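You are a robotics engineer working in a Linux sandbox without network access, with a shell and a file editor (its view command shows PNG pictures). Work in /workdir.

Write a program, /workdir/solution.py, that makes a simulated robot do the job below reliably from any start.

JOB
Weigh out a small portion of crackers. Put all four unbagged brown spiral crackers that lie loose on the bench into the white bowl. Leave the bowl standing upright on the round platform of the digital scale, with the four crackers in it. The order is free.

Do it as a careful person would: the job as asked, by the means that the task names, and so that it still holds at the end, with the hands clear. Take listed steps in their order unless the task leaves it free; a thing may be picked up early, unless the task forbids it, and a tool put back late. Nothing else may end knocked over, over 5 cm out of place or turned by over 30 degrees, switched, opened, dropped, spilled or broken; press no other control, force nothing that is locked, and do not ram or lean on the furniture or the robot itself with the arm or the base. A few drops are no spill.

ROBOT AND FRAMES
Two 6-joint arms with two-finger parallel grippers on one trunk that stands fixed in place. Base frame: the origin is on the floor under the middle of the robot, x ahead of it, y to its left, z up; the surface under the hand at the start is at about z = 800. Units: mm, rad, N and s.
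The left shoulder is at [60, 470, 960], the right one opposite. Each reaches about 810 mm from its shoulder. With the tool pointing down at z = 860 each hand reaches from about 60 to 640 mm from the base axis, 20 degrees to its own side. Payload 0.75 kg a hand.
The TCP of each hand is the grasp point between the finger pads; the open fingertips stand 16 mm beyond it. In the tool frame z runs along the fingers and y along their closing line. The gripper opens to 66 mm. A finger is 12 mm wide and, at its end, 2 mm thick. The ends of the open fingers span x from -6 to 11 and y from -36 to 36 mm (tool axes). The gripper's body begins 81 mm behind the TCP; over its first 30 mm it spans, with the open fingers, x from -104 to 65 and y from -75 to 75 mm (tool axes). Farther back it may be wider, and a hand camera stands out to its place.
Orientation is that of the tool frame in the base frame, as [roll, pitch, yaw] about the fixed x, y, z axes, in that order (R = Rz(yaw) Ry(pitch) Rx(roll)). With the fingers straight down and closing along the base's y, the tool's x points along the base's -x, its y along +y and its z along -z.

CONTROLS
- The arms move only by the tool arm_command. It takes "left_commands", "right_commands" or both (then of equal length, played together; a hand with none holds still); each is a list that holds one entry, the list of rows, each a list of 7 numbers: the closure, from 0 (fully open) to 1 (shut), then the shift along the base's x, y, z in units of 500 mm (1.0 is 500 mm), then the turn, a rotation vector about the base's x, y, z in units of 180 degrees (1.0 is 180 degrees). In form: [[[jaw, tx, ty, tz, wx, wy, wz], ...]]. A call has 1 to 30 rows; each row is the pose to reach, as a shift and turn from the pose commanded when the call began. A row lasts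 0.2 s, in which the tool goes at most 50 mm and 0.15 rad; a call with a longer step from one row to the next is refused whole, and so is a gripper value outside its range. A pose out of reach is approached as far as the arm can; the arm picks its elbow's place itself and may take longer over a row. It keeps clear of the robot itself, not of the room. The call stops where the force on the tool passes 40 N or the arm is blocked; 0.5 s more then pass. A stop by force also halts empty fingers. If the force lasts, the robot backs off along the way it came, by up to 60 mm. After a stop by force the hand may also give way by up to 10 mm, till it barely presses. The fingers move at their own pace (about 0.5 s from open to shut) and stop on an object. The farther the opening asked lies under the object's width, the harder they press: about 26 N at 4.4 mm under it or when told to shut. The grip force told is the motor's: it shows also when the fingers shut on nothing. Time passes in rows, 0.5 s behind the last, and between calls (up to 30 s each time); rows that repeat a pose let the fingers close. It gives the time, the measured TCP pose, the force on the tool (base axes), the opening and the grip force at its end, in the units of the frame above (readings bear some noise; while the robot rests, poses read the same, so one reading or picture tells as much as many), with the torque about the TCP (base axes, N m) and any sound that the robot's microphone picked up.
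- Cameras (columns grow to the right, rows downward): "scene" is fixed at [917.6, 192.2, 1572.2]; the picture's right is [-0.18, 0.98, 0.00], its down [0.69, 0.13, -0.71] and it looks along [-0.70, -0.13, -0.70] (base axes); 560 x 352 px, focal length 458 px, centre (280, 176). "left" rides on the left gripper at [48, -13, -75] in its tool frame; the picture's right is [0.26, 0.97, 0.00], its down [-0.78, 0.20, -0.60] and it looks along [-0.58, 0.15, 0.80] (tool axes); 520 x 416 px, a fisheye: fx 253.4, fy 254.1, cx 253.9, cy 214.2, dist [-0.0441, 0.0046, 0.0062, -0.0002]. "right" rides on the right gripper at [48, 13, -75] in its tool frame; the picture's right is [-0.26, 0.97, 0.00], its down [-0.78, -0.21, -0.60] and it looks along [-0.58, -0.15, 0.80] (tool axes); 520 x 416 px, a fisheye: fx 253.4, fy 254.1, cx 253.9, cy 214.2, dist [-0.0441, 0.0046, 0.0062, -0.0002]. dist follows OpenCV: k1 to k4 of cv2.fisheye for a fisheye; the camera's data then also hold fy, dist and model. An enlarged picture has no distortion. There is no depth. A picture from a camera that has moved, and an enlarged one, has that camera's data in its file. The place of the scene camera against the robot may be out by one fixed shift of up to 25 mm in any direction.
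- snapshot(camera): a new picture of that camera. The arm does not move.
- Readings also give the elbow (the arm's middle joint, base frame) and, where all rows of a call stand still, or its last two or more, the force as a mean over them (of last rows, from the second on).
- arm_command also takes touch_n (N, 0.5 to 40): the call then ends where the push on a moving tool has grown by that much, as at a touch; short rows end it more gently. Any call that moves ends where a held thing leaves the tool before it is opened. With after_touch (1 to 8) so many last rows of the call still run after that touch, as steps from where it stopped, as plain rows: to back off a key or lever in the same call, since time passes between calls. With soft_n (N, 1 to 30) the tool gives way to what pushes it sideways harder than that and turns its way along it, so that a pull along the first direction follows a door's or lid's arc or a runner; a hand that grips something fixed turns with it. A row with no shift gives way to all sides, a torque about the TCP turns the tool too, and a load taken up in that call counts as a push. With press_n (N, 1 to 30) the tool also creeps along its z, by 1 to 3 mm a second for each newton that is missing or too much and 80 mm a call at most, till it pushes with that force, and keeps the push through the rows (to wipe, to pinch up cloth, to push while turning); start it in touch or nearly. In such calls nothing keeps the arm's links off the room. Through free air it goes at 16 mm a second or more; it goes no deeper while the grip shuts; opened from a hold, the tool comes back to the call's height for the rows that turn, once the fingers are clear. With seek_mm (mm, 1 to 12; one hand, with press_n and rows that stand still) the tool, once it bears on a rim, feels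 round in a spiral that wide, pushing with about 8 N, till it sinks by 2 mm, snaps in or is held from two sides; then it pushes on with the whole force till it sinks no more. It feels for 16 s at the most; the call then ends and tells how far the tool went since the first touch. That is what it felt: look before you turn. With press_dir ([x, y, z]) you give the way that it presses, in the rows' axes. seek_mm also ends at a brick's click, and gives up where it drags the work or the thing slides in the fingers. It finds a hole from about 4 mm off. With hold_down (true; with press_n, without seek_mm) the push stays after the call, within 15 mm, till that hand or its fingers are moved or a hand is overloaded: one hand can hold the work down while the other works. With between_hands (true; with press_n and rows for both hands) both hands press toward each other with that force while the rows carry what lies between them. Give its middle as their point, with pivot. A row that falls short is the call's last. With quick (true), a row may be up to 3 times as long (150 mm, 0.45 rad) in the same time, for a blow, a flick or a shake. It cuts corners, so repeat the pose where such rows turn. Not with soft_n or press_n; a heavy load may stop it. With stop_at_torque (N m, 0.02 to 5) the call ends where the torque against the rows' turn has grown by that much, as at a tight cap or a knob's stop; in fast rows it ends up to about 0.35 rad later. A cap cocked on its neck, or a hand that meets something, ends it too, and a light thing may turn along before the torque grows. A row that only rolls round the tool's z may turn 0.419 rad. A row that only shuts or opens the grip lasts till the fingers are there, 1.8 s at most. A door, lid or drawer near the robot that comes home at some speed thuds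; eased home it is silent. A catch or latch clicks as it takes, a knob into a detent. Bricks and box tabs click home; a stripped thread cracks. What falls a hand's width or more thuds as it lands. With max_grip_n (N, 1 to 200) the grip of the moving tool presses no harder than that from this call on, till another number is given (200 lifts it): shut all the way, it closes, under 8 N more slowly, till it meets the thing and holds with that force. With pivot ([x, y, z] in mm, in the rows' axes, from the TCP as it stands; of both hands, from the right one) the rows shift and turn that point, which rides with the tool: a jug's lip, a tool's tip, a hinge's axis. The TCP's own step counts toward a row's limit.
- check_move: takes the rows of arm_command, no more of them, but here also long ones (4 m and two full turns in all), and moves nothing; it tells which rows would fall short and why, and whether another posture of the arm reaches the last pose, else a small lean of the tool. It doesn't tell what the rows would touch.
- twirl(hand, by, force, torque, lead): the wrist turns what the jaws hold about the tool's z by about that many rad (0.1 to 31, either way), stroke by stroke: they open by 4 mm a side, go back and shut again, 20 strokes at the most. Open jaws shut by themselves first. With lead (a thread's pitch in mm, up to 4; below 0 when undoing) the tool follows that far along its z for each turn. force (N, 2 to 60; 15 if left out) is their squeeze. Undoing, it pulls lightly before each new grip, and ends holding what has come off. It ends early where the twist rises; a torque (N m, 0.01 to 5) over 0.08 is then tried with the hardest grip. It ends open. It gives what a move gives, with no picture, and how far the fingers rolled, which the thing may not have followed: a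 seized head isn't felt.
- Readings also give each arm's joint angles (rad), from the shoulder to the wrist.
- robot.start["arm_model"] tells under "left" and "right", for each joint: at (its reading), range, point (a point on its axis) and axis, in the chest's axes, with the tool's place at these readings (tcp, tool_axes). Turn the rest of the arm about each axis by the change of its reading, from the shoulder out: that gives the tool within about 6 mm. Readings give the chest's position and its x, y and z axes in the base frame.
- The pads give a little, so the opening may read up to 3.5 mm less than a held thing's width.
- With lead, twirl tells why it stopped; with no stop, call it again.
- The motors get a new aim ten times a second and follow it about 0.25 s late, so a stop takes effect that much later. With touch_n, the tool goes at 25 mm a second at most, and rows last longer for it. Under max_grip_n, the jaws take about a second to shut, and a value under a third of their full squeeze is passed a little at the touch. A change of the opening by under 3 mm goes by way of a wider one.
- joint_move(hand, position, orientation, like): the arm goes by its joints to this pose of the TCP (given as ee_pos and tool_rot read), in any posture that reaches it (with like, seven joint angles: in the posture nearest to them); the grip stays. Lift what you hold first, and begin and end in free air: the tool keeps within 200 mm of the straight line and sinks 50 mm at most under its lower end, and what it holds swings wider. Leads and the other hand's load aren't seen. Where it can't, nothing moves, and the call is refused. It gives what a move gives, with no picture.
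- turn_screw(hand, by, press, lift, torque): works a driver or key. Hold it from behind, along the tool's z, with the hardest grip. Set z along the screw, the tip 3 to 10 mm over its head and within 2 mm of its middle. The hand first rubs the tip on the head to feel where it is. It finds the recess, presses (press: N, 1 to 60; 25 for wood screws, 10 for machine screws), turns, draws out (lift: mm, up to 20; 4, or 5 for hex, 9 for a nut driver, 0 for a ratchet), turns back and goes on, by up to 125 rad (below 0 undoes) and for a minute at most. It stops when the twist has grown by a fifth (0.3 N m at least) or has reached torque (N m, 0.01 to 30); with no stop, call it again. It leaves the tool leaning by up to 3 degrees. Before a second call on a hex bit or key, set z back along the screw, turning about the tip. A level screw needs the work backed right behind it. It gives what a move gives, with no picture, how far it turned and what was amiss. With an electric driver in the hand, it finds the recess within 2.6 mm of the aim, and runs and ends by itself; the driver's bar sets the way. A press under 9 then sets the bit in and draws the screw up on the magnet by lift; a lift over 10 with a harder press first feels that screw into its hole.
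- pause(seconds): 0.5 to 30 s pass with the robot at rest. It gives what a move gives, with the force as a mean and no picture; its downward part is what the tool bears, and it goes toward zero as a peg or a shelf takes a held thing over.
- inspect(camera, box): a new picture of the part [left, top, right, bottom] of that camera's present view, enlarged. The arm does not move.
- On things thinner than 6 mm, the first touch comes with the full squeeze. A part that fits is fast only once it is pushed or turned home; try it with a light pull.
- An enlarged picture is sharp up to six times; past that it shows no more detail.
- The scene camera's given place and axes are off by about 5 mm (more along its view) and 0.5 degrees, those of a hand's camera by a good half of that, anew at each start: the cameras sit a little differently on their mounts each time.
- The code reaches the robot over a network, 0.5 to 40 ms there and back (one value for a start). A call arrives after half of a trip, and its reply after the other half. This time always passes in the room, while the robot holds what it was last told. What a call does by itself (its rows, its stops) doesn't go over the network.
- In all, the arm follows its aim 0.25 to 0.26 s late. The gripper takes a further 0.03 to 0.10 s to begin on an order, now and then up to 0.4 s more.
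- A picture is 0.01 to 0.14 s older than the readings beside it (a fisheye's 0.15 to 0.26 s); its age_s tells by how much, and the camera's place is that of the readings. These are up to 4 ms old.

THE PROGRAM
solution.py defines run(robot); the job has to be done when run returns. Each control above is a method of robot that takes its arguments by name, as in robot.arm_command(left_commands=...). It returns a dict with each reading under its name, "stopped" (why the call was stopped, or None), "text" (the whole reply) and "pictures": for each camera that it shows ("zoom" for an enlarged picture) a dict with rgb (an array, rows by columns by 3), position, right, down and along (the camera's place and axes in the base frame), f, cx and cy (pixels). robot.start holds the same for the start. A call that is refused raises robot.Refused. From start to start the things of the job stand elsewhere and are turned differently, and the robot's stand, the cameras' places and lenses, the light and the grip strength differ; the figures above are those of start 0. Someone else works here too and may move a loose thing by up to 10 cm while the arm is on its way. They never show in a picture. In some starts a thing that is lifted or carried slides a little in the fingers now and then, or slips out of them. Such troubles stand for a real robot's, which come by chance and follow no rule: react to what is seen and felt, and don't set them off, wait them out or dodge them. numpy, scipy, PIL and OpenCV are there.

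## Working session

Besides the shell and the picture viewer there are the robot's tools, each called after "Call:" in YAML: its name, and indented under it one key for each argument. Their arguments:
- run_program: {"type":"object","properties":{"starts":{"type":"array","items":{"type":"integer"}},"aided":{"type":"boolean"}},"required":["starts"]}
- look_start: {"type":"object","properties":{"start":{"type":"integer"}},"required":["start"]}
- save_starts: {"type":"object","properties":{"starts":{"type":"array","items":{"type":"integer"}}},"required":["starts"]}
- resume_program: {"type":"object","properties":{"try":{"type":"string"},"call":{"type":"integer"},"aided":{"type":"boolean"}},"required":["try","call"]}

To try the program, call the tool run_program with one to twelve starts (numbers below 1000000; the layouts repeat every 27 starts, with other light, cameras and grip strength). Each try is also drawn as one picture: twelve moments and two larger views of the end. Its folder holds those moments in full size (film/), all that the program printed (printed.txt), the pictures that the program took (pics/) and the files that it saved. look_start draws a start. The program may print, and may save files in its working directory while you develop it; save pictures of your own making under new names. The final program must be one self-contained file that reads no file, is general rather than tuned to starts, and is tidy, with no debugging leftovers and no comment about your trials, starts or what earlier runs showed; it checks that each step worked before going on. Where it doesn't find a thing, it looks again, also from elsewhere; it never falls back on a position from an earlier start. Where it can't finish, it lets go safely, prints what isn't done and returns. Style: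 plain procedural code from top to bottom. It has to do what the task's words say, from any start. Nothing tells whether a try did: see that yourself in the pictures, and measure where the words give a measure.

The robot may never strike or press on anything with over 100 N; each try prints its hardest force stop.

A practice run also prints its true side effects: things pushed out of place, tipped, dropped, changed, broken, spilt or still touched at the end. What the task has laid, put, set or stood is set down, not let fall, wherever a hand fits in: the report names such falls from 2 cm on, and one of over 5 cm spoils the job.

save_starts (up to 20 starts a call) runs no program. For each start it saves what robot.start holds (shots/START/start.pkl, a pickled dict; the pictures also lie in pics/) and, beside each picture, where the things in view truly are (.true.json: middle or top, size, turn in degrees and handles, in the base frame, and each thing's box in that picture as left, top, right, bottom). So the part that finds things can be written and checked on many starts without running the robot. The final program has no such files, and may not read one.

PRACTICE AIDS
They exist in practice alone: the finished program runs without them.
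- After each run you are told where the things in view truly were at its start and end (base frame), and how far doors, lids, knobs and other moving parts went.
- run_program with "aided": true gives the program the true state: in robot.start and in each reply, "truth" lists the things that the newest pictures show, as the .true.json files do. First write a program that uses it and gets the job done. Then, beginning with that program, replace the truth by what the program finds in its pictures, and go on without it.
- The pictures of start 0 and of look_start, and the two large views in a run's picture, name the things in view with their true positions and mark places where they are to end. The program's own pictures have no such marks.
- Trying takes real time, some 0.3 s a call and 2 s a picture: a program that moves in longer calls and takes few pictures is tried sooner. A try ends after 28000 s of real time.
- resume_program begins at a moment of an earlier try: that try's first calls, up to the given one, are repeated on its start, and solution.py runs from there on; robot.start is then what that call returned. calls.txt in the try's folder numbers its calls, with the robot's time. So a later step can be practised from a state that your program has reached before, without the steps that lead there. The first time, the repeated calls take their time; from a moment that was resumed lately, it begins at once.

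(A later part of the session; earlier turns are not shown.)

View /workdir/runs/028_start0/film.png

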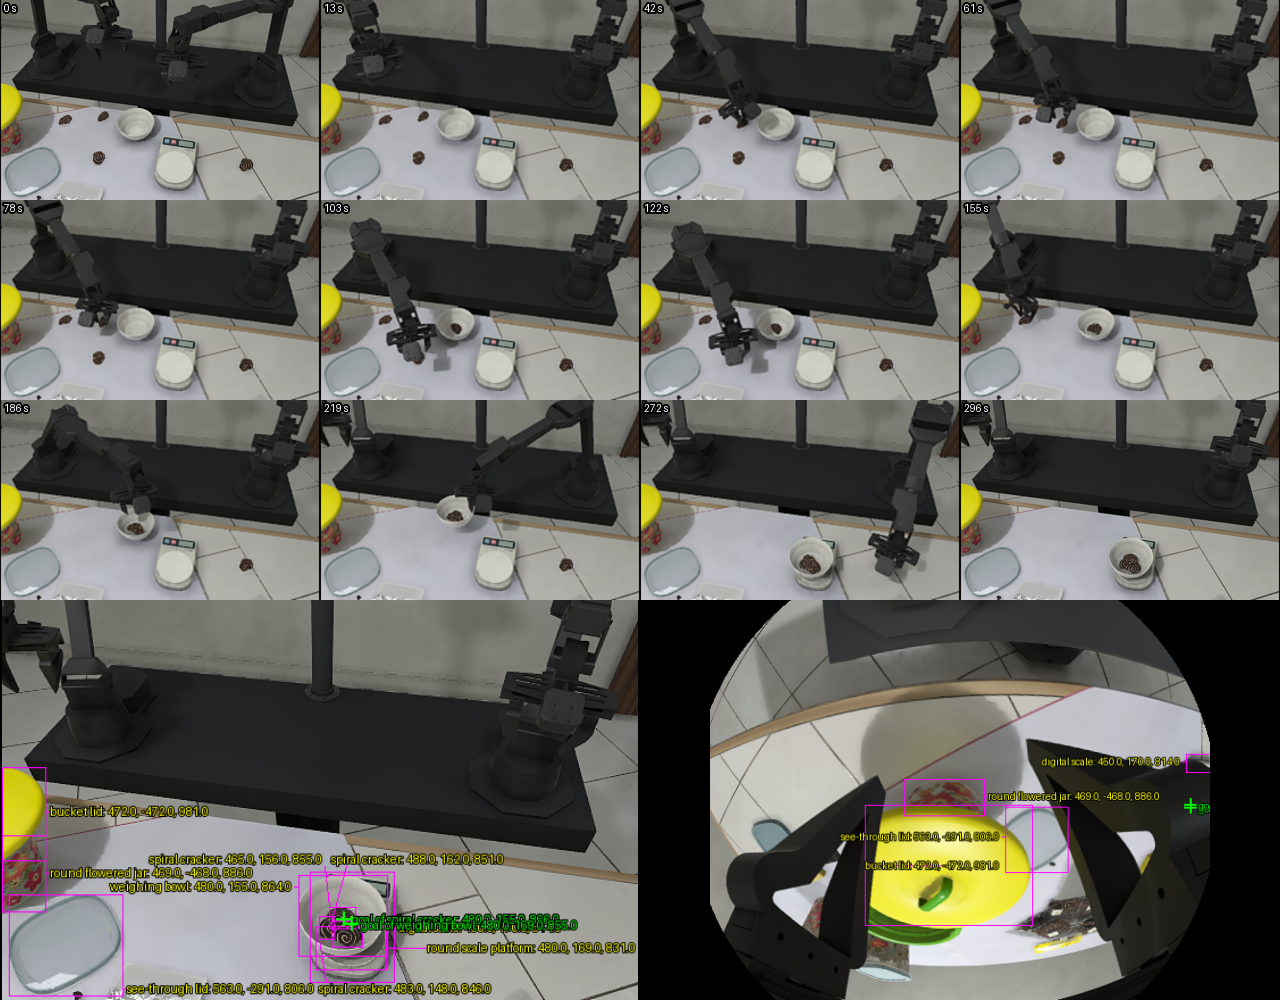

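Call:
run_program:
  starts: [4,15,16,17,18,20,21,23,24,25]
  aided: true

```text
start 4: the program ran to its end; ended at 415 s after 305 calls; force stops 0; side effects: none; picture: runs/029_start4/film.png
truly, at the start (base frame, mm): spiral cracker middle [467.0, -99.0, 802.0], turned -127.0 degrees; weighing bowl middle [332.0, -54.0, 828.0], turned 95.0 degrees; spiral cracker middle [314.0, -245.0, 803.0], turned -104.0 degrees; spiral cracker middle [385.0, -175.0, 803.0], turned -173.0 degrees; spiral cracker middle [454.0, 416.0, 803.0], turned 52.0 degrees; round scale platform middle [480.0, 170.0, 831.0], turned -90.0 degrees; tare key middle [380.0, 128.0, 826.0], slid to -0.0 (shut 0.0, open 2.0); power key middle [380.0, 151.0, 826.0], slid to -0.0 (shut 0.0, open 2.0); bucket lid middle [472.0, -472.0, 981.0], turned -90.0 degrees; see-through lid middle [563.0, -291.0, 806.0], turned -42.0 degrees; digital scale middle [450.0, 170.0, 814.0], turned -90.0 degrees; round flowered jar middle [469.0, -468.0, 886.0], turned 110.0 degrees; zip bag bundle middle [697.0, -109.0, 806.0], turned -91.0 degrees; zip bag middle [713.0, -111.0, 813.0]; zip bag middle [719.0, -112.0, 813.0]; zip bag middle [722.0, -106.0, 812.0]
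truly, at the end (base frame, mm): spiral cracker middle [485.0, 166.0, 847.0], turned -73.0 degrees; weighing bowl middle [483.0, 165.0, 864.0], turned 96.0 degrees; spiral cracker middle [478.0, 166.0, 852.0], turned -139.0 degrees; spiral cracker middle [485.0, 167.0, 842.0], turned -112.0 degrees; spiral cracker middle [477.0, 166.0, 858.0], turned 140.0 degrees; round scale platform middle [480.0, 169.0, 831.0], turned -90.0 degrees; bucket lid middle [472.0, -472.0, 981.0], turned -90.0 degrees; round flowered jar middle [469.0, -468.0, 886.0], turned 110.0 degrees; power key middle [380.0, 151.0, 826.0], slid to -0.0 (shut 0.0, open 2.0); tare key middle [380.0, 128.0, 826.0], slid to -0.0 (shut 0.0, open 2.0); digital scale middle [450.0, 170.0, 814.0], turned -90.0 degrees; see-through lid middle [563.0, -291.0, 806.0], turned -42.0 degrees
truly, parts that move: tare key slides from 0 (shut) to 2 (open) mm: -0 at the start, -0 to -0 on the way, -0 at the end; power key slides from 0 (shut) to 2 (open) mm: -0 at the start, -0 to -0 on the way, -0 at the end; tape roll turns from 0 (shut) to 360 (open) degrees: 0 at the start, 0 to 0 on the way, 0 at the end

start 15: the program ran to its end; ended at 280 s after 211 calls; force stops 0; side effects: none; picture: runs/029_start15/film.png
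truly, at the start (base frame, mm): spiral cracker middle [472.0, -174.0, 802.0], turned -64.0 degrees; weighing bowl middle [362.0, -30.0, 828.0], turned 88.0 degrees; spiral cracker middle [294.0, -157.0, 803.0], turned -14.0 degrees; spiral cracker middle [389.0, -284.0, 803.0], turned -28.0 degrees; spiral cracker middle [409.0, 382.0, 803.0], turned 179.0 degrees; round scale platform middle [480.0, 120.0, 831.0], turned -90.0 degrees; power key middle [380.0, 101.0, 826.0], slid to -0.0 (shut 0.0, open 2.0); tare key middle [380.0, 78.0, 826.0], slid to -0.0 (shut 0.0, open 2.0); digital scale middle [450.0, 120.0, 814.0], turned -90.0 degrees; label bowl middle [672.0, 193.0, 822.0], turned -90.0 degrees; snack label middle [665.0, 197.0, 809.0], turned -80.0 degrees; label backing middle [665.0, 197.0, 809.0], turned -80.0 degrees; label backing middle [664.0, 199.0, 808.0], turned -30.0 degrees; snack label middle [676.0, 191.0, 810.0], turned -112.0 degrees; label backing middle [676.0, 191.0, 810.0], turned -112.0 degrees; tape dispenser middle [723.0, 94.0, 822.0], turned -86.0 degrees
truly, at the end (base frame, mm): spiral cracker middle [483.0, 114.0, 847.0], turned -92.0 degrees; weighing bowl middle [485.0, 113.0, 864.0], turned 102.0 degrees; spiral cracker middle [475.0, 108.0, 852.0], turned 68.0 degrees; spiral cracker middle [475.0, 116.0, 858.0], turned 172.0 degrees; round scale platform middle [480.0, 119.0, 831.0], turned -90.0 degrees; bucket lid middle [472.0, -522.0, 981.0], turned -90.0 degrees; round flowered jar middle [469.0, -518.0, 886.0], turned 110.0 degrees; see-through lid middle [563.0, -341.0, 806.0], turned -42.0 degrees; power key middle [380.0, 101.0, 826.0], slid to -0.0 (shut 0.0, open 2.0); tare key middle [380.0, 78.0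, 826.0], slid to -0.0 (shut 0.0, open 2.0); digital scale middle [450.0, 120.0, 814.0], turned -90.0 degrees
truly, parts that move: power key slides from 0 (shut) to 2 (open) mm: -0 at the start, -0 to -0 on the way, -0 at the end; tare key slides from 0 (shut) to 2 (open) mm: -0 at the start, -0 to -0 on the way, -0 at the end; tape roll turns from 0 (shut) to 360 (open) degrees: 0 at the start, 0 to 0 on the way, 0 at the end

start 16: the program ran to its end; ended at 270 s after 198 calls; force stops 0; side effects: none; picture: runs/029_start16/film.png
truly, at the start (base frame, mm): spiral cracker middle [483.0, -173.0, 802.0], turned 21.0 degrees; weighing bowl middle [336.0, -63.0, 828.0], turned -82.0 degrees; spiral cracker middle [324.0, -201.0, 803.0], turned 19.0 degrees; spiral cracker middle [305.0, -315.0, 803.0], turned 109.0 degrees; spiral cracker middle [379.0, 331.0, 803.0], turned 67.0 degrees; round scale platform middle [480.0, 120.0, 831.0], turned -90.0 degrees; power key middle [380.0, 101.0, 826.0], slid to -0.0 (shut 0.0, open 2.0); tare key middle [380.0, 78.0, 826.0], slid to -0.0 (shut 0.0, open 2.0); digital scale middle [450.0, 120.0, 814.0], turned -90.0 degrees; see-through lid middle [563.0, -341.0, 806.0], turned -42.0 degrees; bucket lid middle [472.0, -522.0, 981.0], turned -90.0 degrees; snack label middle [665.0, 197.0, 809.0], turned -80.0 degrees; label bowl middle [672.0, 193.0, 822.0], turned -90.0 degrees; snack label middle [676.0, 191.0, 810.0], turned -112.0 degrees; round flowered jar middle [469.0, -518.0, 886.0], turned 110.0 degrees
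truly, at the end (base frame, mm): spiral cracker middle [483.0, 111.0, 847.0], turned 102.0 degrees; weighing bowl middle [485.0, 120.0, 864.0], turned -76.0 degrees; spiral cracker middle [478.0, 120.0, 853.0], turned 56.0 degrees; spiral cracker middle [500.0, 112.0, 855.0], turned -170.0 degrees; round scale platform middle [480.0, 119.0, 831.0], turned -90.0 degrees; bucket lid middle [472.0, -522.0, 981.0], turned -90.0 degrees; round flowered jar middle [469.0, -518.0, 886.0], turned 110.0 degrees; see-through lid middle [563.0, -341.0, 806.0], turned -42.0 degrees; power key middle [380.0, 101.0, 826.0], slid to -0.0 (shut 0.0, open 2.0); tare key middle [380.0, 78.0, 826.0], slid to -0.0 (shut 0.0, open 2.0); digital scale middle [450.0, 120.0, 814.0], turned -90.0 degrees
truly, parts that move: power key slides from 0 (shut) to 2 (open) mm: -0 at the start, -0 to -0 on the way, -0 at the end; tare key slides from 0 (shut) to 2 (open) mm: -0 at the start, -0 to -0 on the way, -0 at the end; tape roll turns from 0 (shut) to 360 (open) degrees: 0 at the start, 0 to 0 on the way, 0 at the end

start 17: the program ran to its end; ended at 266 s after 195 calls; force stops 0; side effects: none; picture: runs/029_start17/film.png
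truly, at the start (base frame, mm): spiral cracker middle [485.0, -103.0, 802.0], turned -175.0 degrees; weighing bowl middle [304.0, -36.0, 828.0], turned 3.0 degrees; spiral cracker middle [373.0, -175.0, 803.0], turned -131.0 degrees; spiral cracker middle [289.0, -304.0, 803.0], turned 177.0 degrees; spiral cracker middle [311.0, 285.0, 803.0], turned 56.0 degrees; round scale platform middle [480.0, 120.0, 831.0], turned -90.0 degrees; power key middle [380.0, 101.0, 826.0], slid to -0.0 (shut 0.0, open 2.0); tare key middle [380.0, 78.0, 826.0], slid to -0.0 (shut 0.0, open 2.0); digital scale middle [450.0, 120.0, 814.0], turned -90.0 degrees; see-through lid middle [563.0, -341.0, 806.0], turned -42.0 degrees; bucket lid middle [472.0, -522.0, 981.0], turned -90.0 degrees; label bowl middle [673.0, 193.0, 822.0], turned -90.0 degrees; snack label middle [677.0, 191.0, 810.0], turned -112.0 degrees; round flowered jar middle [469.0, -518.0, 886.0], turned 110.0 degrees; zip bag bundle middle [697.0, -159.0, 806.0], turned -91.0 degrees; tape dispenser middle [723.0, 94.0, 822.0], turned -86.0 degrees
truly, at the end (base frame, mm): spiral cracker middle [485.0, 112.0, 847.0], turned -73.0 degrees; weighing bowl middle [486.0, 115.0, 864.0], turned 13.0 degrees; spiral cracker middle [486.0, 122.0, 842.0], turned -100.0 degrees; spiral cracker middle [488.0, 115.0, 852.0], turned -124.0 degrees; spiral cracker middle [491.0, 111.0, 857.0], turned -146.0 degrees; round scale platform middle [481.0, 119.0, 831.0], turned -90.0 degrees; bucket lid middle [472.0, -522.0, 981.0], turned -90.0 degrees; round flowered jar middle [469.0, -518.0, 886.0], turned 110.0 degrees; see-through lid middle [563.0, -341.0, 806.0], turned -42.0 degrees; power key middle [380.0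, 101.0, 826.0], slid to -0.0 (shut 0.0, open 2.0)
truly, parts that move: power key slides from 0 (shut) to 2 (open) mm: -0 at the start, -0 to -0 on the way, -0 at the end; tare key slides from 0 (shut) to 2 (open) mm: -0 at the start, -0 to -0 on the way, -0 at the end; tape roll turns from 0 (shut) to 360 (open) degrees: 0 at the start, 0 to 0 on the way, 0 at the end; left stock cupboard door turns from 0 (shut) to 108 (open) degrees: 0 at the start, 0 to 0 on the way, 0 at the end; right stock cupboard door turns from 0 (shut) to 108 (open) degrees: 0 at the start, 0 to 0 on the way, 0 at the end; second bag cabinet drawer slides from 0 (shut) to 455 (open) mm: 0 at the start, 0 to 0 on the way, 0 at the end

start 18: the program ran to its end; ended at 320 s after 236 calls; force stops 0; side effects: none; picture: runs/029_start18/film.png
truly, at the start (base frame, mm): spiral cracker middle [540.0, -178.0, 802.0], turned 154.0 degrees; weighing bowl middle [419.0, -44.0, 828.0], turned 113.0 degrees; spiral cracker middle [438.0, -240.0, 803.0], turned 82.0 degrees; spiral cracker middle [337.0, -289.0, 803.0], turned -153.0 degrees; spiral cracker middle [460.0, 269.0, 803.0], turned -154.0 degrees; round scale platform middle [530.0, 120.0, 831.0], turned -90.0 degrees; power key middle [430.0, 101.0, 826.0], slid to -0.0 (shut 0.0, open 2.0); tare key middle [430.0, 78.0, 826.0], slid to -0.0 (shut 0.0, open 2.0); digital scale middle [500.0, 120.0, 814.0], turned -90.0 degrees; bucket lid middle [522.0, -522.0, 981.0], turned -90.0 degrees; see-through lid middle [613.0, -341.0, 806.0], turned -42.0 degrees
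truly, at the end (base frame, mm): spiral cracker middle [524.0, 95.0, 842.0], turned -16.0 degrees; weighing bowl middle [534.0, 113.0, 864.0], turned 108.0 degrees; spiral cracker middle [531.0, 102.0, 847.0], turned 4.0 degrees; spiral cracker middle [539.0, 119.0, 848.0], turned 143.0 degrees; spiral cracker middle [523.0, 119.0, 855.0], turned 176.0 degrees; round scale platform middle [530.0, 119.0, 831.0], turned -90.0 degrees; bucket lid middle [522.0, -522.0, 981.0], turned -90.0 degrees; round flowered jar middle [519.0, -518.0, 886.0], turned 110.0 degrees; power key middle [430.0, 101.0, 826.0], slid to -0.0 (shut 0.0, open 2.0)
truly, parts that move: power key slides from 0 (shut) to 2 (open) mm: -0 at the start, -0 to -0 on the way, -0 at the end; tare key slides from 0 (shut) to 2 (open) mm: -0 at the start, -0 to -0 on the way, -0 at the end; tape roll turns from 0 (shut) to 360 (open) degrees: 0 at the start, 0 to 0 on the way, 0 at the end; right stock cupboard door turns from 0 (shut) to 108 (open) degrees: 0 at the start, 0 to 0 on the way, 0 at the end; left stock cupboard door turns from 0 (shut) to 108 (open) degrees: 0 at the start, 0 to 0 on the way, 0 at the end

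start 20: the program ran to its end; ended at 273 s after 203 calls; force stops 0; side effects: none; picture: runs/029_start20/film.png
truly, at the start (base frame, mm): spiral cracker middle [417.0, -175.0, 802.0], turned 8.0 degrees; weighing bowl middle [346.0, -34.0, 828.0], turned 96.0 degrees; spiral cracker middle [282.0, -207.0, 803.0], turned -69.0 degrees; spiral cracker middle [327.0, -299.0, 803.0], turned 49.0 degrees; spiral cracker middle [371.0, 341.0, 803.0], turned 107.0 degrees; round scale platform middle [430.0, 120.0, 831.0], turned -90.0 degrees; tare key middle [330.0, 78.0, 826.0], slid to -0.0 (shut 0.0, open 2.0); power key middle [330.0, 101.0, 826.0], slid to -0.0 (shut 0.0, open 2.0); digital scale middle [400.0, 120.0, 814.0], turned -90.0 degrees; see-through lid middle [513.0, -341.0, 806.0], turned -42.0 degrees; bucket lid middle [422.0, -522.0, 981.0], turned -90.0 degrees; cracker crumb middle [595.0, -276.0, 803.0], turned -90.0 degrees; round flowered jar middle [419.0, -518.0, 886.0], turned 110.0 degrees; zip bag bundle middle [647.0, -159.0, 806.0], turned -91.0 degrees; label bowl middle [623.0, 193.0, 822.0], turned -90.0 degrees; snack label middle [616.0, 197.0, 809.0], turned -80.0 degrees
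truly, at the end (base frame, mm): spiral cracker middle [430.0, 114.0, 842.0], turned 68.0 degrees; weighing bowl middle [433.0, 117.0, 864.0], turned 103.0 degrees; spiral cracker middle [420.0, 112.0, 852.0], turned 48.0 degrees; spiral cracker middle [436.0, 116.0, 857.0], turned 173.0 degrees; round scale platform middle [431.0, 120.0, 831.0], turned -90.0 degrees; bucket lid middle [422.0, -522.0, 981.0], turned -90.0 degrees; round flowered jar middle [419.0, -518.0, 886.0], turned 110.0 degrees; see-through lid middle [513.0, -341.0, 806.0], turned -42.0 degrees; cheese stick bag middle [552.0, 384.0, 813.0], turned 132.0 degrees; power key middle [330.0, 101.0, 826.0], slid to -0.0 (shut 0.0, open 2.0); digital scale middle [400.0, 120.0, 814.0], turned -90.0 degrees; tare key middle [330.0, 78.0, 826.0], slid to -0.0 (shut 0.0, open 2.0)
truly, parts that move: tare key slides from 0 (shut) to 2 (open) mm: -0 at the start, -0 to -0 on the way, -0 at the end; power key slides from 0 (shut) to 2 (open) mm: -0 at the start, -0 to -0 on the way, -0 at the end; tape roll turns from 0 (shut) to 360 (open) degrees: 0 at the start, 0 to 0 on the way, 0 at the end

start 21: the program ran to its end; ended at 333 s after 247 calls; force stops 0; side effects: none; picture: runs/029_start21/film.png
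truly, at the start (base frame, mm): spiral cracker middle [375.0, -257.0, 802.0], turned 107.0 degrees; weighing bowl middle [373.0, -48.0, 828.0], turned 2.0 degrees; spiral cracker middle [376.0, -157.0, 803.0], turned -163.0 degrees; spiral cracker middle [278.0, -251.0, 803.0], turned 73.0 degrees; spiral cracker middle [458.0, 396.0, 803.0], turned -74.0 degrees; round scale platform middle [480.0, 120.0, 831.0], turned -90.0 degrees; tare key middle [380.0, 78.0, 826.0], slid to -0.0 (shut 0.0, open 2.0); power key middle [380.0, 101.0, 826.0], slid to -0.0 (shut 0.0, open 2.0); digital scale middle [450.0, 120.0, 814.0], turned -90.0 degrees; see-through lid middle [563.0, -341.0, 806.0], turned -42.0 degrees; bucket lid middle [472.0, -522.0, 981.0], turned -90.0 degrees; round flowered jar middle [469.0, -518.0, 886.0], turned 110.0 degrees; cracker crumb middle [645.0, -276.0, 803.0], turned -90.0 degrees; zip bag bundle middle [697.0, -159.0, 806.0], turned -91.0 degrees; label bowl middle [673.0, 193.0, 822.0], turned -90.0 degrees; snack label middle [677.0, 191.0, 810.0], turned -112.0 degrees
truly, at the end (base frame, mm): spiral cracker middle [482.0, 116.0, 847.0], turned 39.0 degrees; weighing bowl middle [487.0, 120.0, 864.0], turned 13.0 degrees; spiral cracker middle [483.0, 119.0, 842.0], turned -121.0 degrees; spiral cracker middle [482.0, 121.0, 852.0], turned 27.0 degrees; spiral cracker middle [493.0, 119.0, 857.0], turned -37.0 degrees; round scale platform middle [480.0, 119.0, 831.0], turned -90.0 degrees; bucket lid middle [472.0, -522.0, 981.0], turned -90.0 degrees; round flowered jar middle [469.0, -518.0, 886.0], turned 110.0 degrees; see-through lid middle [563.0, -341.0, 806.0], turned -42.0 degrees; power key middle [380.0, 101.0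, 826.0], slid to -0.0 (shut 0.0, open 2.0); tare key middle [380.0, 78.0, 826.0], slid to -0.0 (shut 0.0, open 2.0); digital scale middle [450.0, 120.0, 814.0], turned -90.0 degrees
truly, parts that move: tare key slides from 0 (shut) to 2 (open) mm: -0 at the start, -0 to -0 on the way, -0 at the end; power key slides from 0 (shut) to 2 (open) mm: -0 at the start, -0 to -0 on the way, -0 at the end; tape roll turns from 0 (shut) to 360 (open) degrees: 0 at the start, 0 to 0 on the way, 0 at the end

start 23: the program ran to its end; ended at 302 s after 224 calls; force stops 0; side effects: none; picture: runs/029_start23/film.png
truly, at the start (base frame, mm): spiral cracker middle [443.0, -125.0, 802.0], turned -26.0 degrees; weighing bowl middle [368.0, 14.0, 828.0], turned -172.0 degrees; spiral cracker middle [306.0, -138.0, 803.0], turned 37.0 degrees; spiral cracker middle [281.0, -272.0, 803.0], turned -143.0 degrees; spiral cracker middle [458.0, 450.0, 803.0], turned -81.0 degrees; round scale platform middle [480.0, 170.0, 831.0], turned -90.0 degrees; power key middle [380.0, 151.0, 826.0], slid to -0.0 (shut 0.0, open 2.0); tare key middle [380.0, 128.0, 826.0], slid to -0.0 (shut 0.0, open 2.0); digital scale middle [450.0, 170.0, 814.0], turned -90.0 degrees; see-through lid middle [563.0, -291.0, 806.0], turned -42.0 degrees; bucket lid middle [472.0, -472.0, 981.0], turned -90.0 degrees; round flowered jar middle [469.0, -468.0, 886.0], turned 110.0 degrees; zip bag bundle middle [697.0, -109.0, 806.0], turned -91.0 degrees
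truly, at the end (base frame, mm): spiral cracker middle [488.0, 159.0, 842.0], turned 71.0 degrees; weighing bowl middle [485.0, 158.0, 864.0], turned -164.0 degrees; spiral cracker middle [486.0, 154.0, 852.0], turned -128.0 degrees; spiral cracker middle [470.0, 159.0, 856.0], turned -6.0 degrees; round scale platform middle [480.0, 169.0, 831.0], turned -90.0 degrees; bucket lid middle [472.0, -472.0, 981.0], turned -90.0 degrees; round flowered jar middle [469.0, -468.0, 886.0], turned 110.0 degrees; power key middle [380.0, 151.0, 826.0], slid to -0.0 (shut 0.0, open 2.0); tare key middle [380.0, 128.0, 826.0], slid to -0.0 (shut 0.0, open 2.0); digital scale middle [450.0, 170.0, 814.0], turned -90.0 degrees; see-through lid middle [563.0, -291.0, 806.0], turned -42.0 degrees
truly, parts that move: power key slides from 0 (shut) to 2 (open) mm: -0 at the start, -0 to -0 on the way, -0 at the end; tare key slides from 0 (shut) to 2 (open) mm: -0 at the start, -0 to -0 on the way, -0 at the end; tape roll turns from 0 (shut) to 360 (open) degrees: 0 at the start, 0 to 0 on the way, 0 at the end; left stock cupboard door turns from 0 (shut) to 108 (open) degrees: 0 at the start, 0 to 0 on the way, 0 at the end; right stock cupboard door turns from 0 (shut) to 108 (open) degrees: 0 at the start, 0 to 0 on the way, 0 at the end; second bag cabinet drawer slides from 0 (shut) to 455 (open) mm: 0 at the start, 0 to 0 on the way, 0 at the end

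start 24: the program ran to its end; ended at 656 s after 452 calls; force stops 0; side effects: none; picture: runs/029_start24/film.png
truly, at the start (base frame, mm): spiral cracker middle [382.0, -118.0, 802.0], turned 178.0 degrees; weighing bowl middle [343.0, -3.0, 828.0], turned 3.0 degrees; spiral cracker middle [324.0, -206.0, 803.0], turned -117.0 degrees; spiral cracker middle [248.0, -153.0, 803.0], turned 108.0 degrees; spiral cracker middle [248.0, 373.0, 803.0], turned 65.0 degrees; round scale platform middle [430.0, 170.0, 831.0], turned -90.0 degrees; tare key middle [330.0, 128.0, 826.0], slid to -0.0 (shut 0.0, open 2.0); power key middle [330.0, 151.0, 826.0], slid to -0.0 (shut 0.0, open 2.0); digital scale middle [400.0, 170.0, 814.0], turned -90.0 degrees; see-through lid middle [513.0, -291.0, 806.0], turned -42.0 degrees; bucket lid middle [422.0, -472.0, 981.0], turned -90.0 degrees; zip bag bundle middle [647.0, -109.0, 806.0], turned -91.0 degrees; round flowered jar middle [419.0, -468.0, 886.0], turned 110.0 degrees; zip bag middle [663.0, -111.0, 813.0]; zip bag middle [669.0, -112.0, 813.0]; zip bag middle [672.0, -106.0, 812.0]
truly, at the end (base frame, mm): weighing bowl middle [432.0, 168.0, 864.0], turned 14.0 degrees; spiral cracker middle [430.0, 162.0, 852.0], turned -128.0 degrees; spiral cracker middle [439.0, 166.0, 847.0], turned -33.0 degrees; spiral cracker middle [426.0, 163.0, 858.0], turned 170.0 degrees; round scale platform middle [430.0, 169.0, 831.0], turned -90.0 degrees; bucket lid middle [422.0, -472.0, 981.0], turned -90.0 degrees; round flowered jar middle [419.0, -468.0, 886.0], turned 110.0 degrees; power key middle [330.0, 151.0, 826.0], slid to -0.0 (shut 0.0, open 2.0); digital scale middle [400.0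, 170.0, 814.0], turned -90.0 degrees; tare key middle [330.0, 128.0, 826.0], slid to -0.0 (shut 0.0, open 2.0); see-through lid middle [513.0, -291.0, 806.0], turned -42.0 degrees; cheese stick bag middle [551.0, 434.0, 813.0], turned 132.0 degrees
truly, parts that move: tare key slides from 0 (shut) to 2 (open) mm: -0 at the start, -0 to -0 on the way, -0 at the end; power key slides from 0 (shut) to 2 (open) mm: -0 at the start, -0 to -0 on the way, -0 at the end; tape roll turns from 0 (shut) to 360 (open) degrees: 0 at the start, 0 to 0 on the way, 0 at the end

start 25: the program ran to its end; ended at 265 s after 198 calls; force stops 0; side effects: none; picture: runs/029_start25/film.png
truly, at the start (base frame, mm): spiral cracker middle [450.0, -125.0, 802.0], turned 100.0 degrees; weighing bowl middle [265.0, -74.0, 828.0], turned 5.0 degrees; spiral cracker middle [271.0, -300.0, 803.0], turned 58.0 degrees; spiral cracker middle [295.0, -200.0, 803.0], turned -149.0 degrees; spiral cracker middle [427.0, 240.0, 803.0], turned 2.0 degrees; round scale platform middle [430.0, 120.0, 831.0], turned -90.0 degrees; bucket lid middle [422.0, -522.0, 981.0], turned -90.0 degrees; see-through lid middle [513.0, -341.0, 806.0], turned -42.0 degrees; tare key middle [330.0, 78.0, 826.0], slid to -0.0 (shut 0.0, open 2.0); power key middle [330.0, 101.0, 826.0], slid to -0.0 (shut 0.0, open 2.0); round flowered jar middle [419.0, -518.0, 886.0], turned 110.0 degrees; digital scale middle [400.0, 120.0, 814.0], turned -90.0 degrees; cracker crumb middle [595.0, -276.0, 803.0], turned -90.0 degrees; zip bag bundle middle [647.0, -159.0, 806.0], turned -91.0 degrees; zip bag middle [663.0, -161.0, 813.0]; zip bag middle [669.0, -162.0, 813.0]
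truly, at the end (base frame, mm): spiral cracker middle [431.0, 102.0, 847.0], turned 125.0 degrees; weighing bowl middle [431.0, 118.0, 864.0], turned 10.0 degrees; spiral cracker middle [435.0, 118.0, 852.0], turned 54.0 degrees; spiral cracker middle [429.0, 113.0, 842.0], turned -150.0 degrees; spiral cracker middle [433.0, 110.0, 858.0], turned -40.0 degrees; round scale platform middle [430.0, 119.0, 831.0], turned -90.0 degrees; bucket lid middle [422.0, -522.0, 981.0], turned -90.0 degrees; round flowered jar middle [419.0, -518.0, 886.0], turned 110.0 degrees; see-through lid middle [513.0, -341.0, 806.0], turned -42.0 degrees; cheese stick bag middle [551.0, 384.0, 813.0], turned 132.0 degrees; power key middle [330.0, 101.0, 826.0], slid to -0.0 (shut 0.0, open 2.0); digital scale middle [400.0, 120.0, 814.0], turned -90.0 degrees; tare key middle [330.0, 78.0, 826.0], slid to -0.0 (shut 0.0, open 2.0)
truly, parts that move: tare key slides from 0 (shut) to 2 (open) mm: -0 at the start, -0 to -0 on the way, -0 at the end; power key slides from 0 (shut) to 2 (open) mm: -0 at the start, -0 to -0 on the way, -0 at the end; tape roll turns from 0 (shut) to 360 (open) degrees: 0 at the start, 0 to 0 on the way, 0 at the end
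```

```bash
cd /workdir/dev; python3 rep.py 029; cat rep.py; grep -h -B1 confirm ../runs/029*/printed.txt | grep ring | awk '{print $3}' | sort | tr '\n' ' '; grep -c "confirm False" ../runs/029*/printed.txt
```

```text
029_start4 306 38r:41.3/4 70r:38.9/12 102r:35.1/3 133l:1.9/33 185l:0.8/0 209l:38.6/4 288l:39.7/5
      bowl off [ 3. -4. 33.] 0 slides 2 touch ['1.5', '3.', '1.4', '-2.9', '-0.8', '2.', '2.1', '1.6', '1.2']
     185 Setback: the cracker isn't held across its width
     214 Setback: stopped in row 16 (left hand): the held thing left the tool; the commanded pose is now the measured o
     304 Done: the bowl stands on the scale with the four crackers in it.
029_start15 212 38r:35.5/6 71r:39.0/3 108r:40.2/3 139l:2.3/29 193l:38.6/3
      bowl off [ 5. -6. 33.] 0 slides 0 touch ['-1.3', '1.2', '1.', '-2.9', '-0.2']
     210 Done: the bowl stands on the scale with the four crackers in it.
029_start16 199 37r:35.1/5 70r:39.4/3 104r:40.4/4 135l:2.2/27 180l:36.3/5
      bowl off [ 5.  1. 33.] 0 slides 0 touch ['1.5', '2.8', '2.', '0.4', '1.1']
     197 Done: the bowl stands on the scale with the four crackers in it.
029_start17 196 38r:35.2/2 72r:39.2/4 106r:40.5/5 136l:2.0/32 177l:36.2/5
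      bowl off [ 5. -4. 33.] 0 slides 0 touch ['1.1', '1.7', '0.5', '-0.2', '2.9']
     194 Done: the bowl stands on the scale with the four crackers in it.
029_start18 237 38r:39.1/3 76r:35.2/2 135r:41.3/2 167l:3.0/25 220l:38.6/3
      bowl off [ 4. -6. 33.] 0 slides 1 touch ['0.9', '-1.2', '0.1', '0.9', '1.1', '2.']
     235 Done: the bowl stands on the scale with the four crackers in it.
029_start20 204 38r:39.4/5 72r:35.1/2 108r:39.6/6 139l:1.9/32 187l:37.9/4
      bowl off [ 2. -3. 33.] 0 slides 0 touch ['2.1', '-0.1', '1.', '-1.', '2.1']
     202 Done: the bowl stands on the scale with the four crackers in it.
029_start21 248 62r:34.9/3 94r:39.6/4 149r:41.0/4 181l:2.2/22 229l:40.7/2
      bowl off [ 7.  1. 33.] 0 slides 2 touch ['1.6', '2.7', '3.2', '2.1', '3.3', '-0.1', '3.6']
     246 Done: the bowl stands on the scale with the four crackers in it.
029_start23 225 39r:39.4/3 73r:35.3/2 128r:40.8/2 159l:2.2/23 205l:35.0/2
      bowl off [  5. -11.  33.] 0 slides 1 touch ['-0.2', '1.1', '0.4', '0.7', '-0.5', '1.5']
     223 Done: the bowl stands on the scale with the four crackers in it.
029_start24 453 61r:38.5/2 117r:37.8/5 171r:44.9/3 234r:45.1/3 269r:35.0/4 302l:3.1/30 355l:40.7/4 381l:40.7/2 410l:39.8/4 437l:40.9/3
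      bowl off [ 2. -1. 33.] 0 slides 4 touch ['2.', '1.9', '0.7', '1.3', '2.', '2.2', '0.9', '2.', '1.2', '-0.9', '2.', '2.4', '2.', '2.1']
     65 Setback: stopped in row 4 (right hand): the held thing left the tool; the commanded pose is now the measured o
     182 Setback: stopped in row 14 (right hand): the held thing left the tool; the commanded pose is now the measured 
     358 Setback: stopped in row 7 (left hand): the held thing left the tool; the commanded pose is now the measured on
     385 Setback: stopped in row 6 (left hand): the held thing left the tool; the commanded pose is now the measured on
     413 Setback: stopped in row 6 (left hand): the held thing left the tool; the commanded pose is now the measured on
     451 Done: the bowl stands on the scale with the four crackers in it.
029_start25 199 38r:39.8/2 70r:39.6/4 105r:35.2/4 140l:38.5/4 169l:2.0/33
      bowl off [ 1. -1. 33.] 0 slides 0 touch ['2.2', '2.8', '1.8', '1.5', '0.2']
     197 Done: the bowl stands on the scale with the four crackers in it.
import sys,re,pickle,numpy as np,glob
np.set_printoptions(suppress=True,precision=1)
runs=sorted(sum([glob.glob(f'/workdir/runs/{a}*') for a in sys.argv[1:]],[]),key=lambda r:(r.split('_')[0],int(r.split('start')[-1])))
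for r in runs:
    L=pickle.load(open(r+'/log.pkl','rb')); txt=open(r+'/printed.txt').read()
    g=[]
    for i,(k,a,R) in enumerate(L):
        if 'max_grip_n' in a and a.get('left_commands',a.get('right_commands'))[0][0][0]==1:
            h='left' if 'left_commands' in a else 'right'
            g.append(f"{i}{h[0]}:{R[h+'_finger_gap']}/{R[h+'_finger_force']:.0f}")
    print(r.split('/')[-1],len(L),' '.join(g))
    last=''
    T={}
    for k,a,R in L:
        for t in R.get('truth') or []: T[t['name'],tuple(t['size'][:2]) if t['name']=='spiral cracker' else 0]=t
    if T:
        b=np.array(T['weighing bowl',0]['centre']); print('      bowl off',b-T['round scale platform',0]['centre'],T['weighing bowl',0]['tilt'],'slides',txt.count('slide_cracker'),'touch',re.findall(r'touch \[ *\S+ +\S+ +(\S+) *\]',txt))
    for l in txt.split('\n'):
        m=re.match(r' *[.\[](\d+)',l)
        if m: last=m[1]
        if re.match(r'Setback|CRASH|Not done|Done|Trace|\w+Error',l) or 'heard' in l: print('    ',last,l.strip()[:110] if 'heard' not in l else l[l.index('heard'):])
0.23 0.34 0.34 0.35 0.42 0.43 0.45 0.45 0.46 0.48 0.49 0.49 0.49 0.50 0.50 0.50 0.51 0.51 0.51 0.52 0.52 0.52 0.52 0.53 0.53 0.54 0.54 0.54 0.54 0.55 0.55 0.56 0.56 0.56 0.56 0.56 0.56 0.57 0.57 0.59 0.59 0.59 0.59 0.59 0.59 0.59 0.60 0.61 0.61 0.63 0.67 ../runs/029_start15/printed.txt:0
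../runs/029_start16/printed.txt:0
../runs/029_start17/printed.txt:0
../runs/029_start18/printed.txt:0
../runs/029_start20/printed.txt:0
../runs/029_start21/printed.txt:0
../runs/029_start23/printed.txt:0
../runs/029_start24/printed.txt:1
../runs/029_start25/printed.txt:0
../runs/029_start4/printed.txt:0
```

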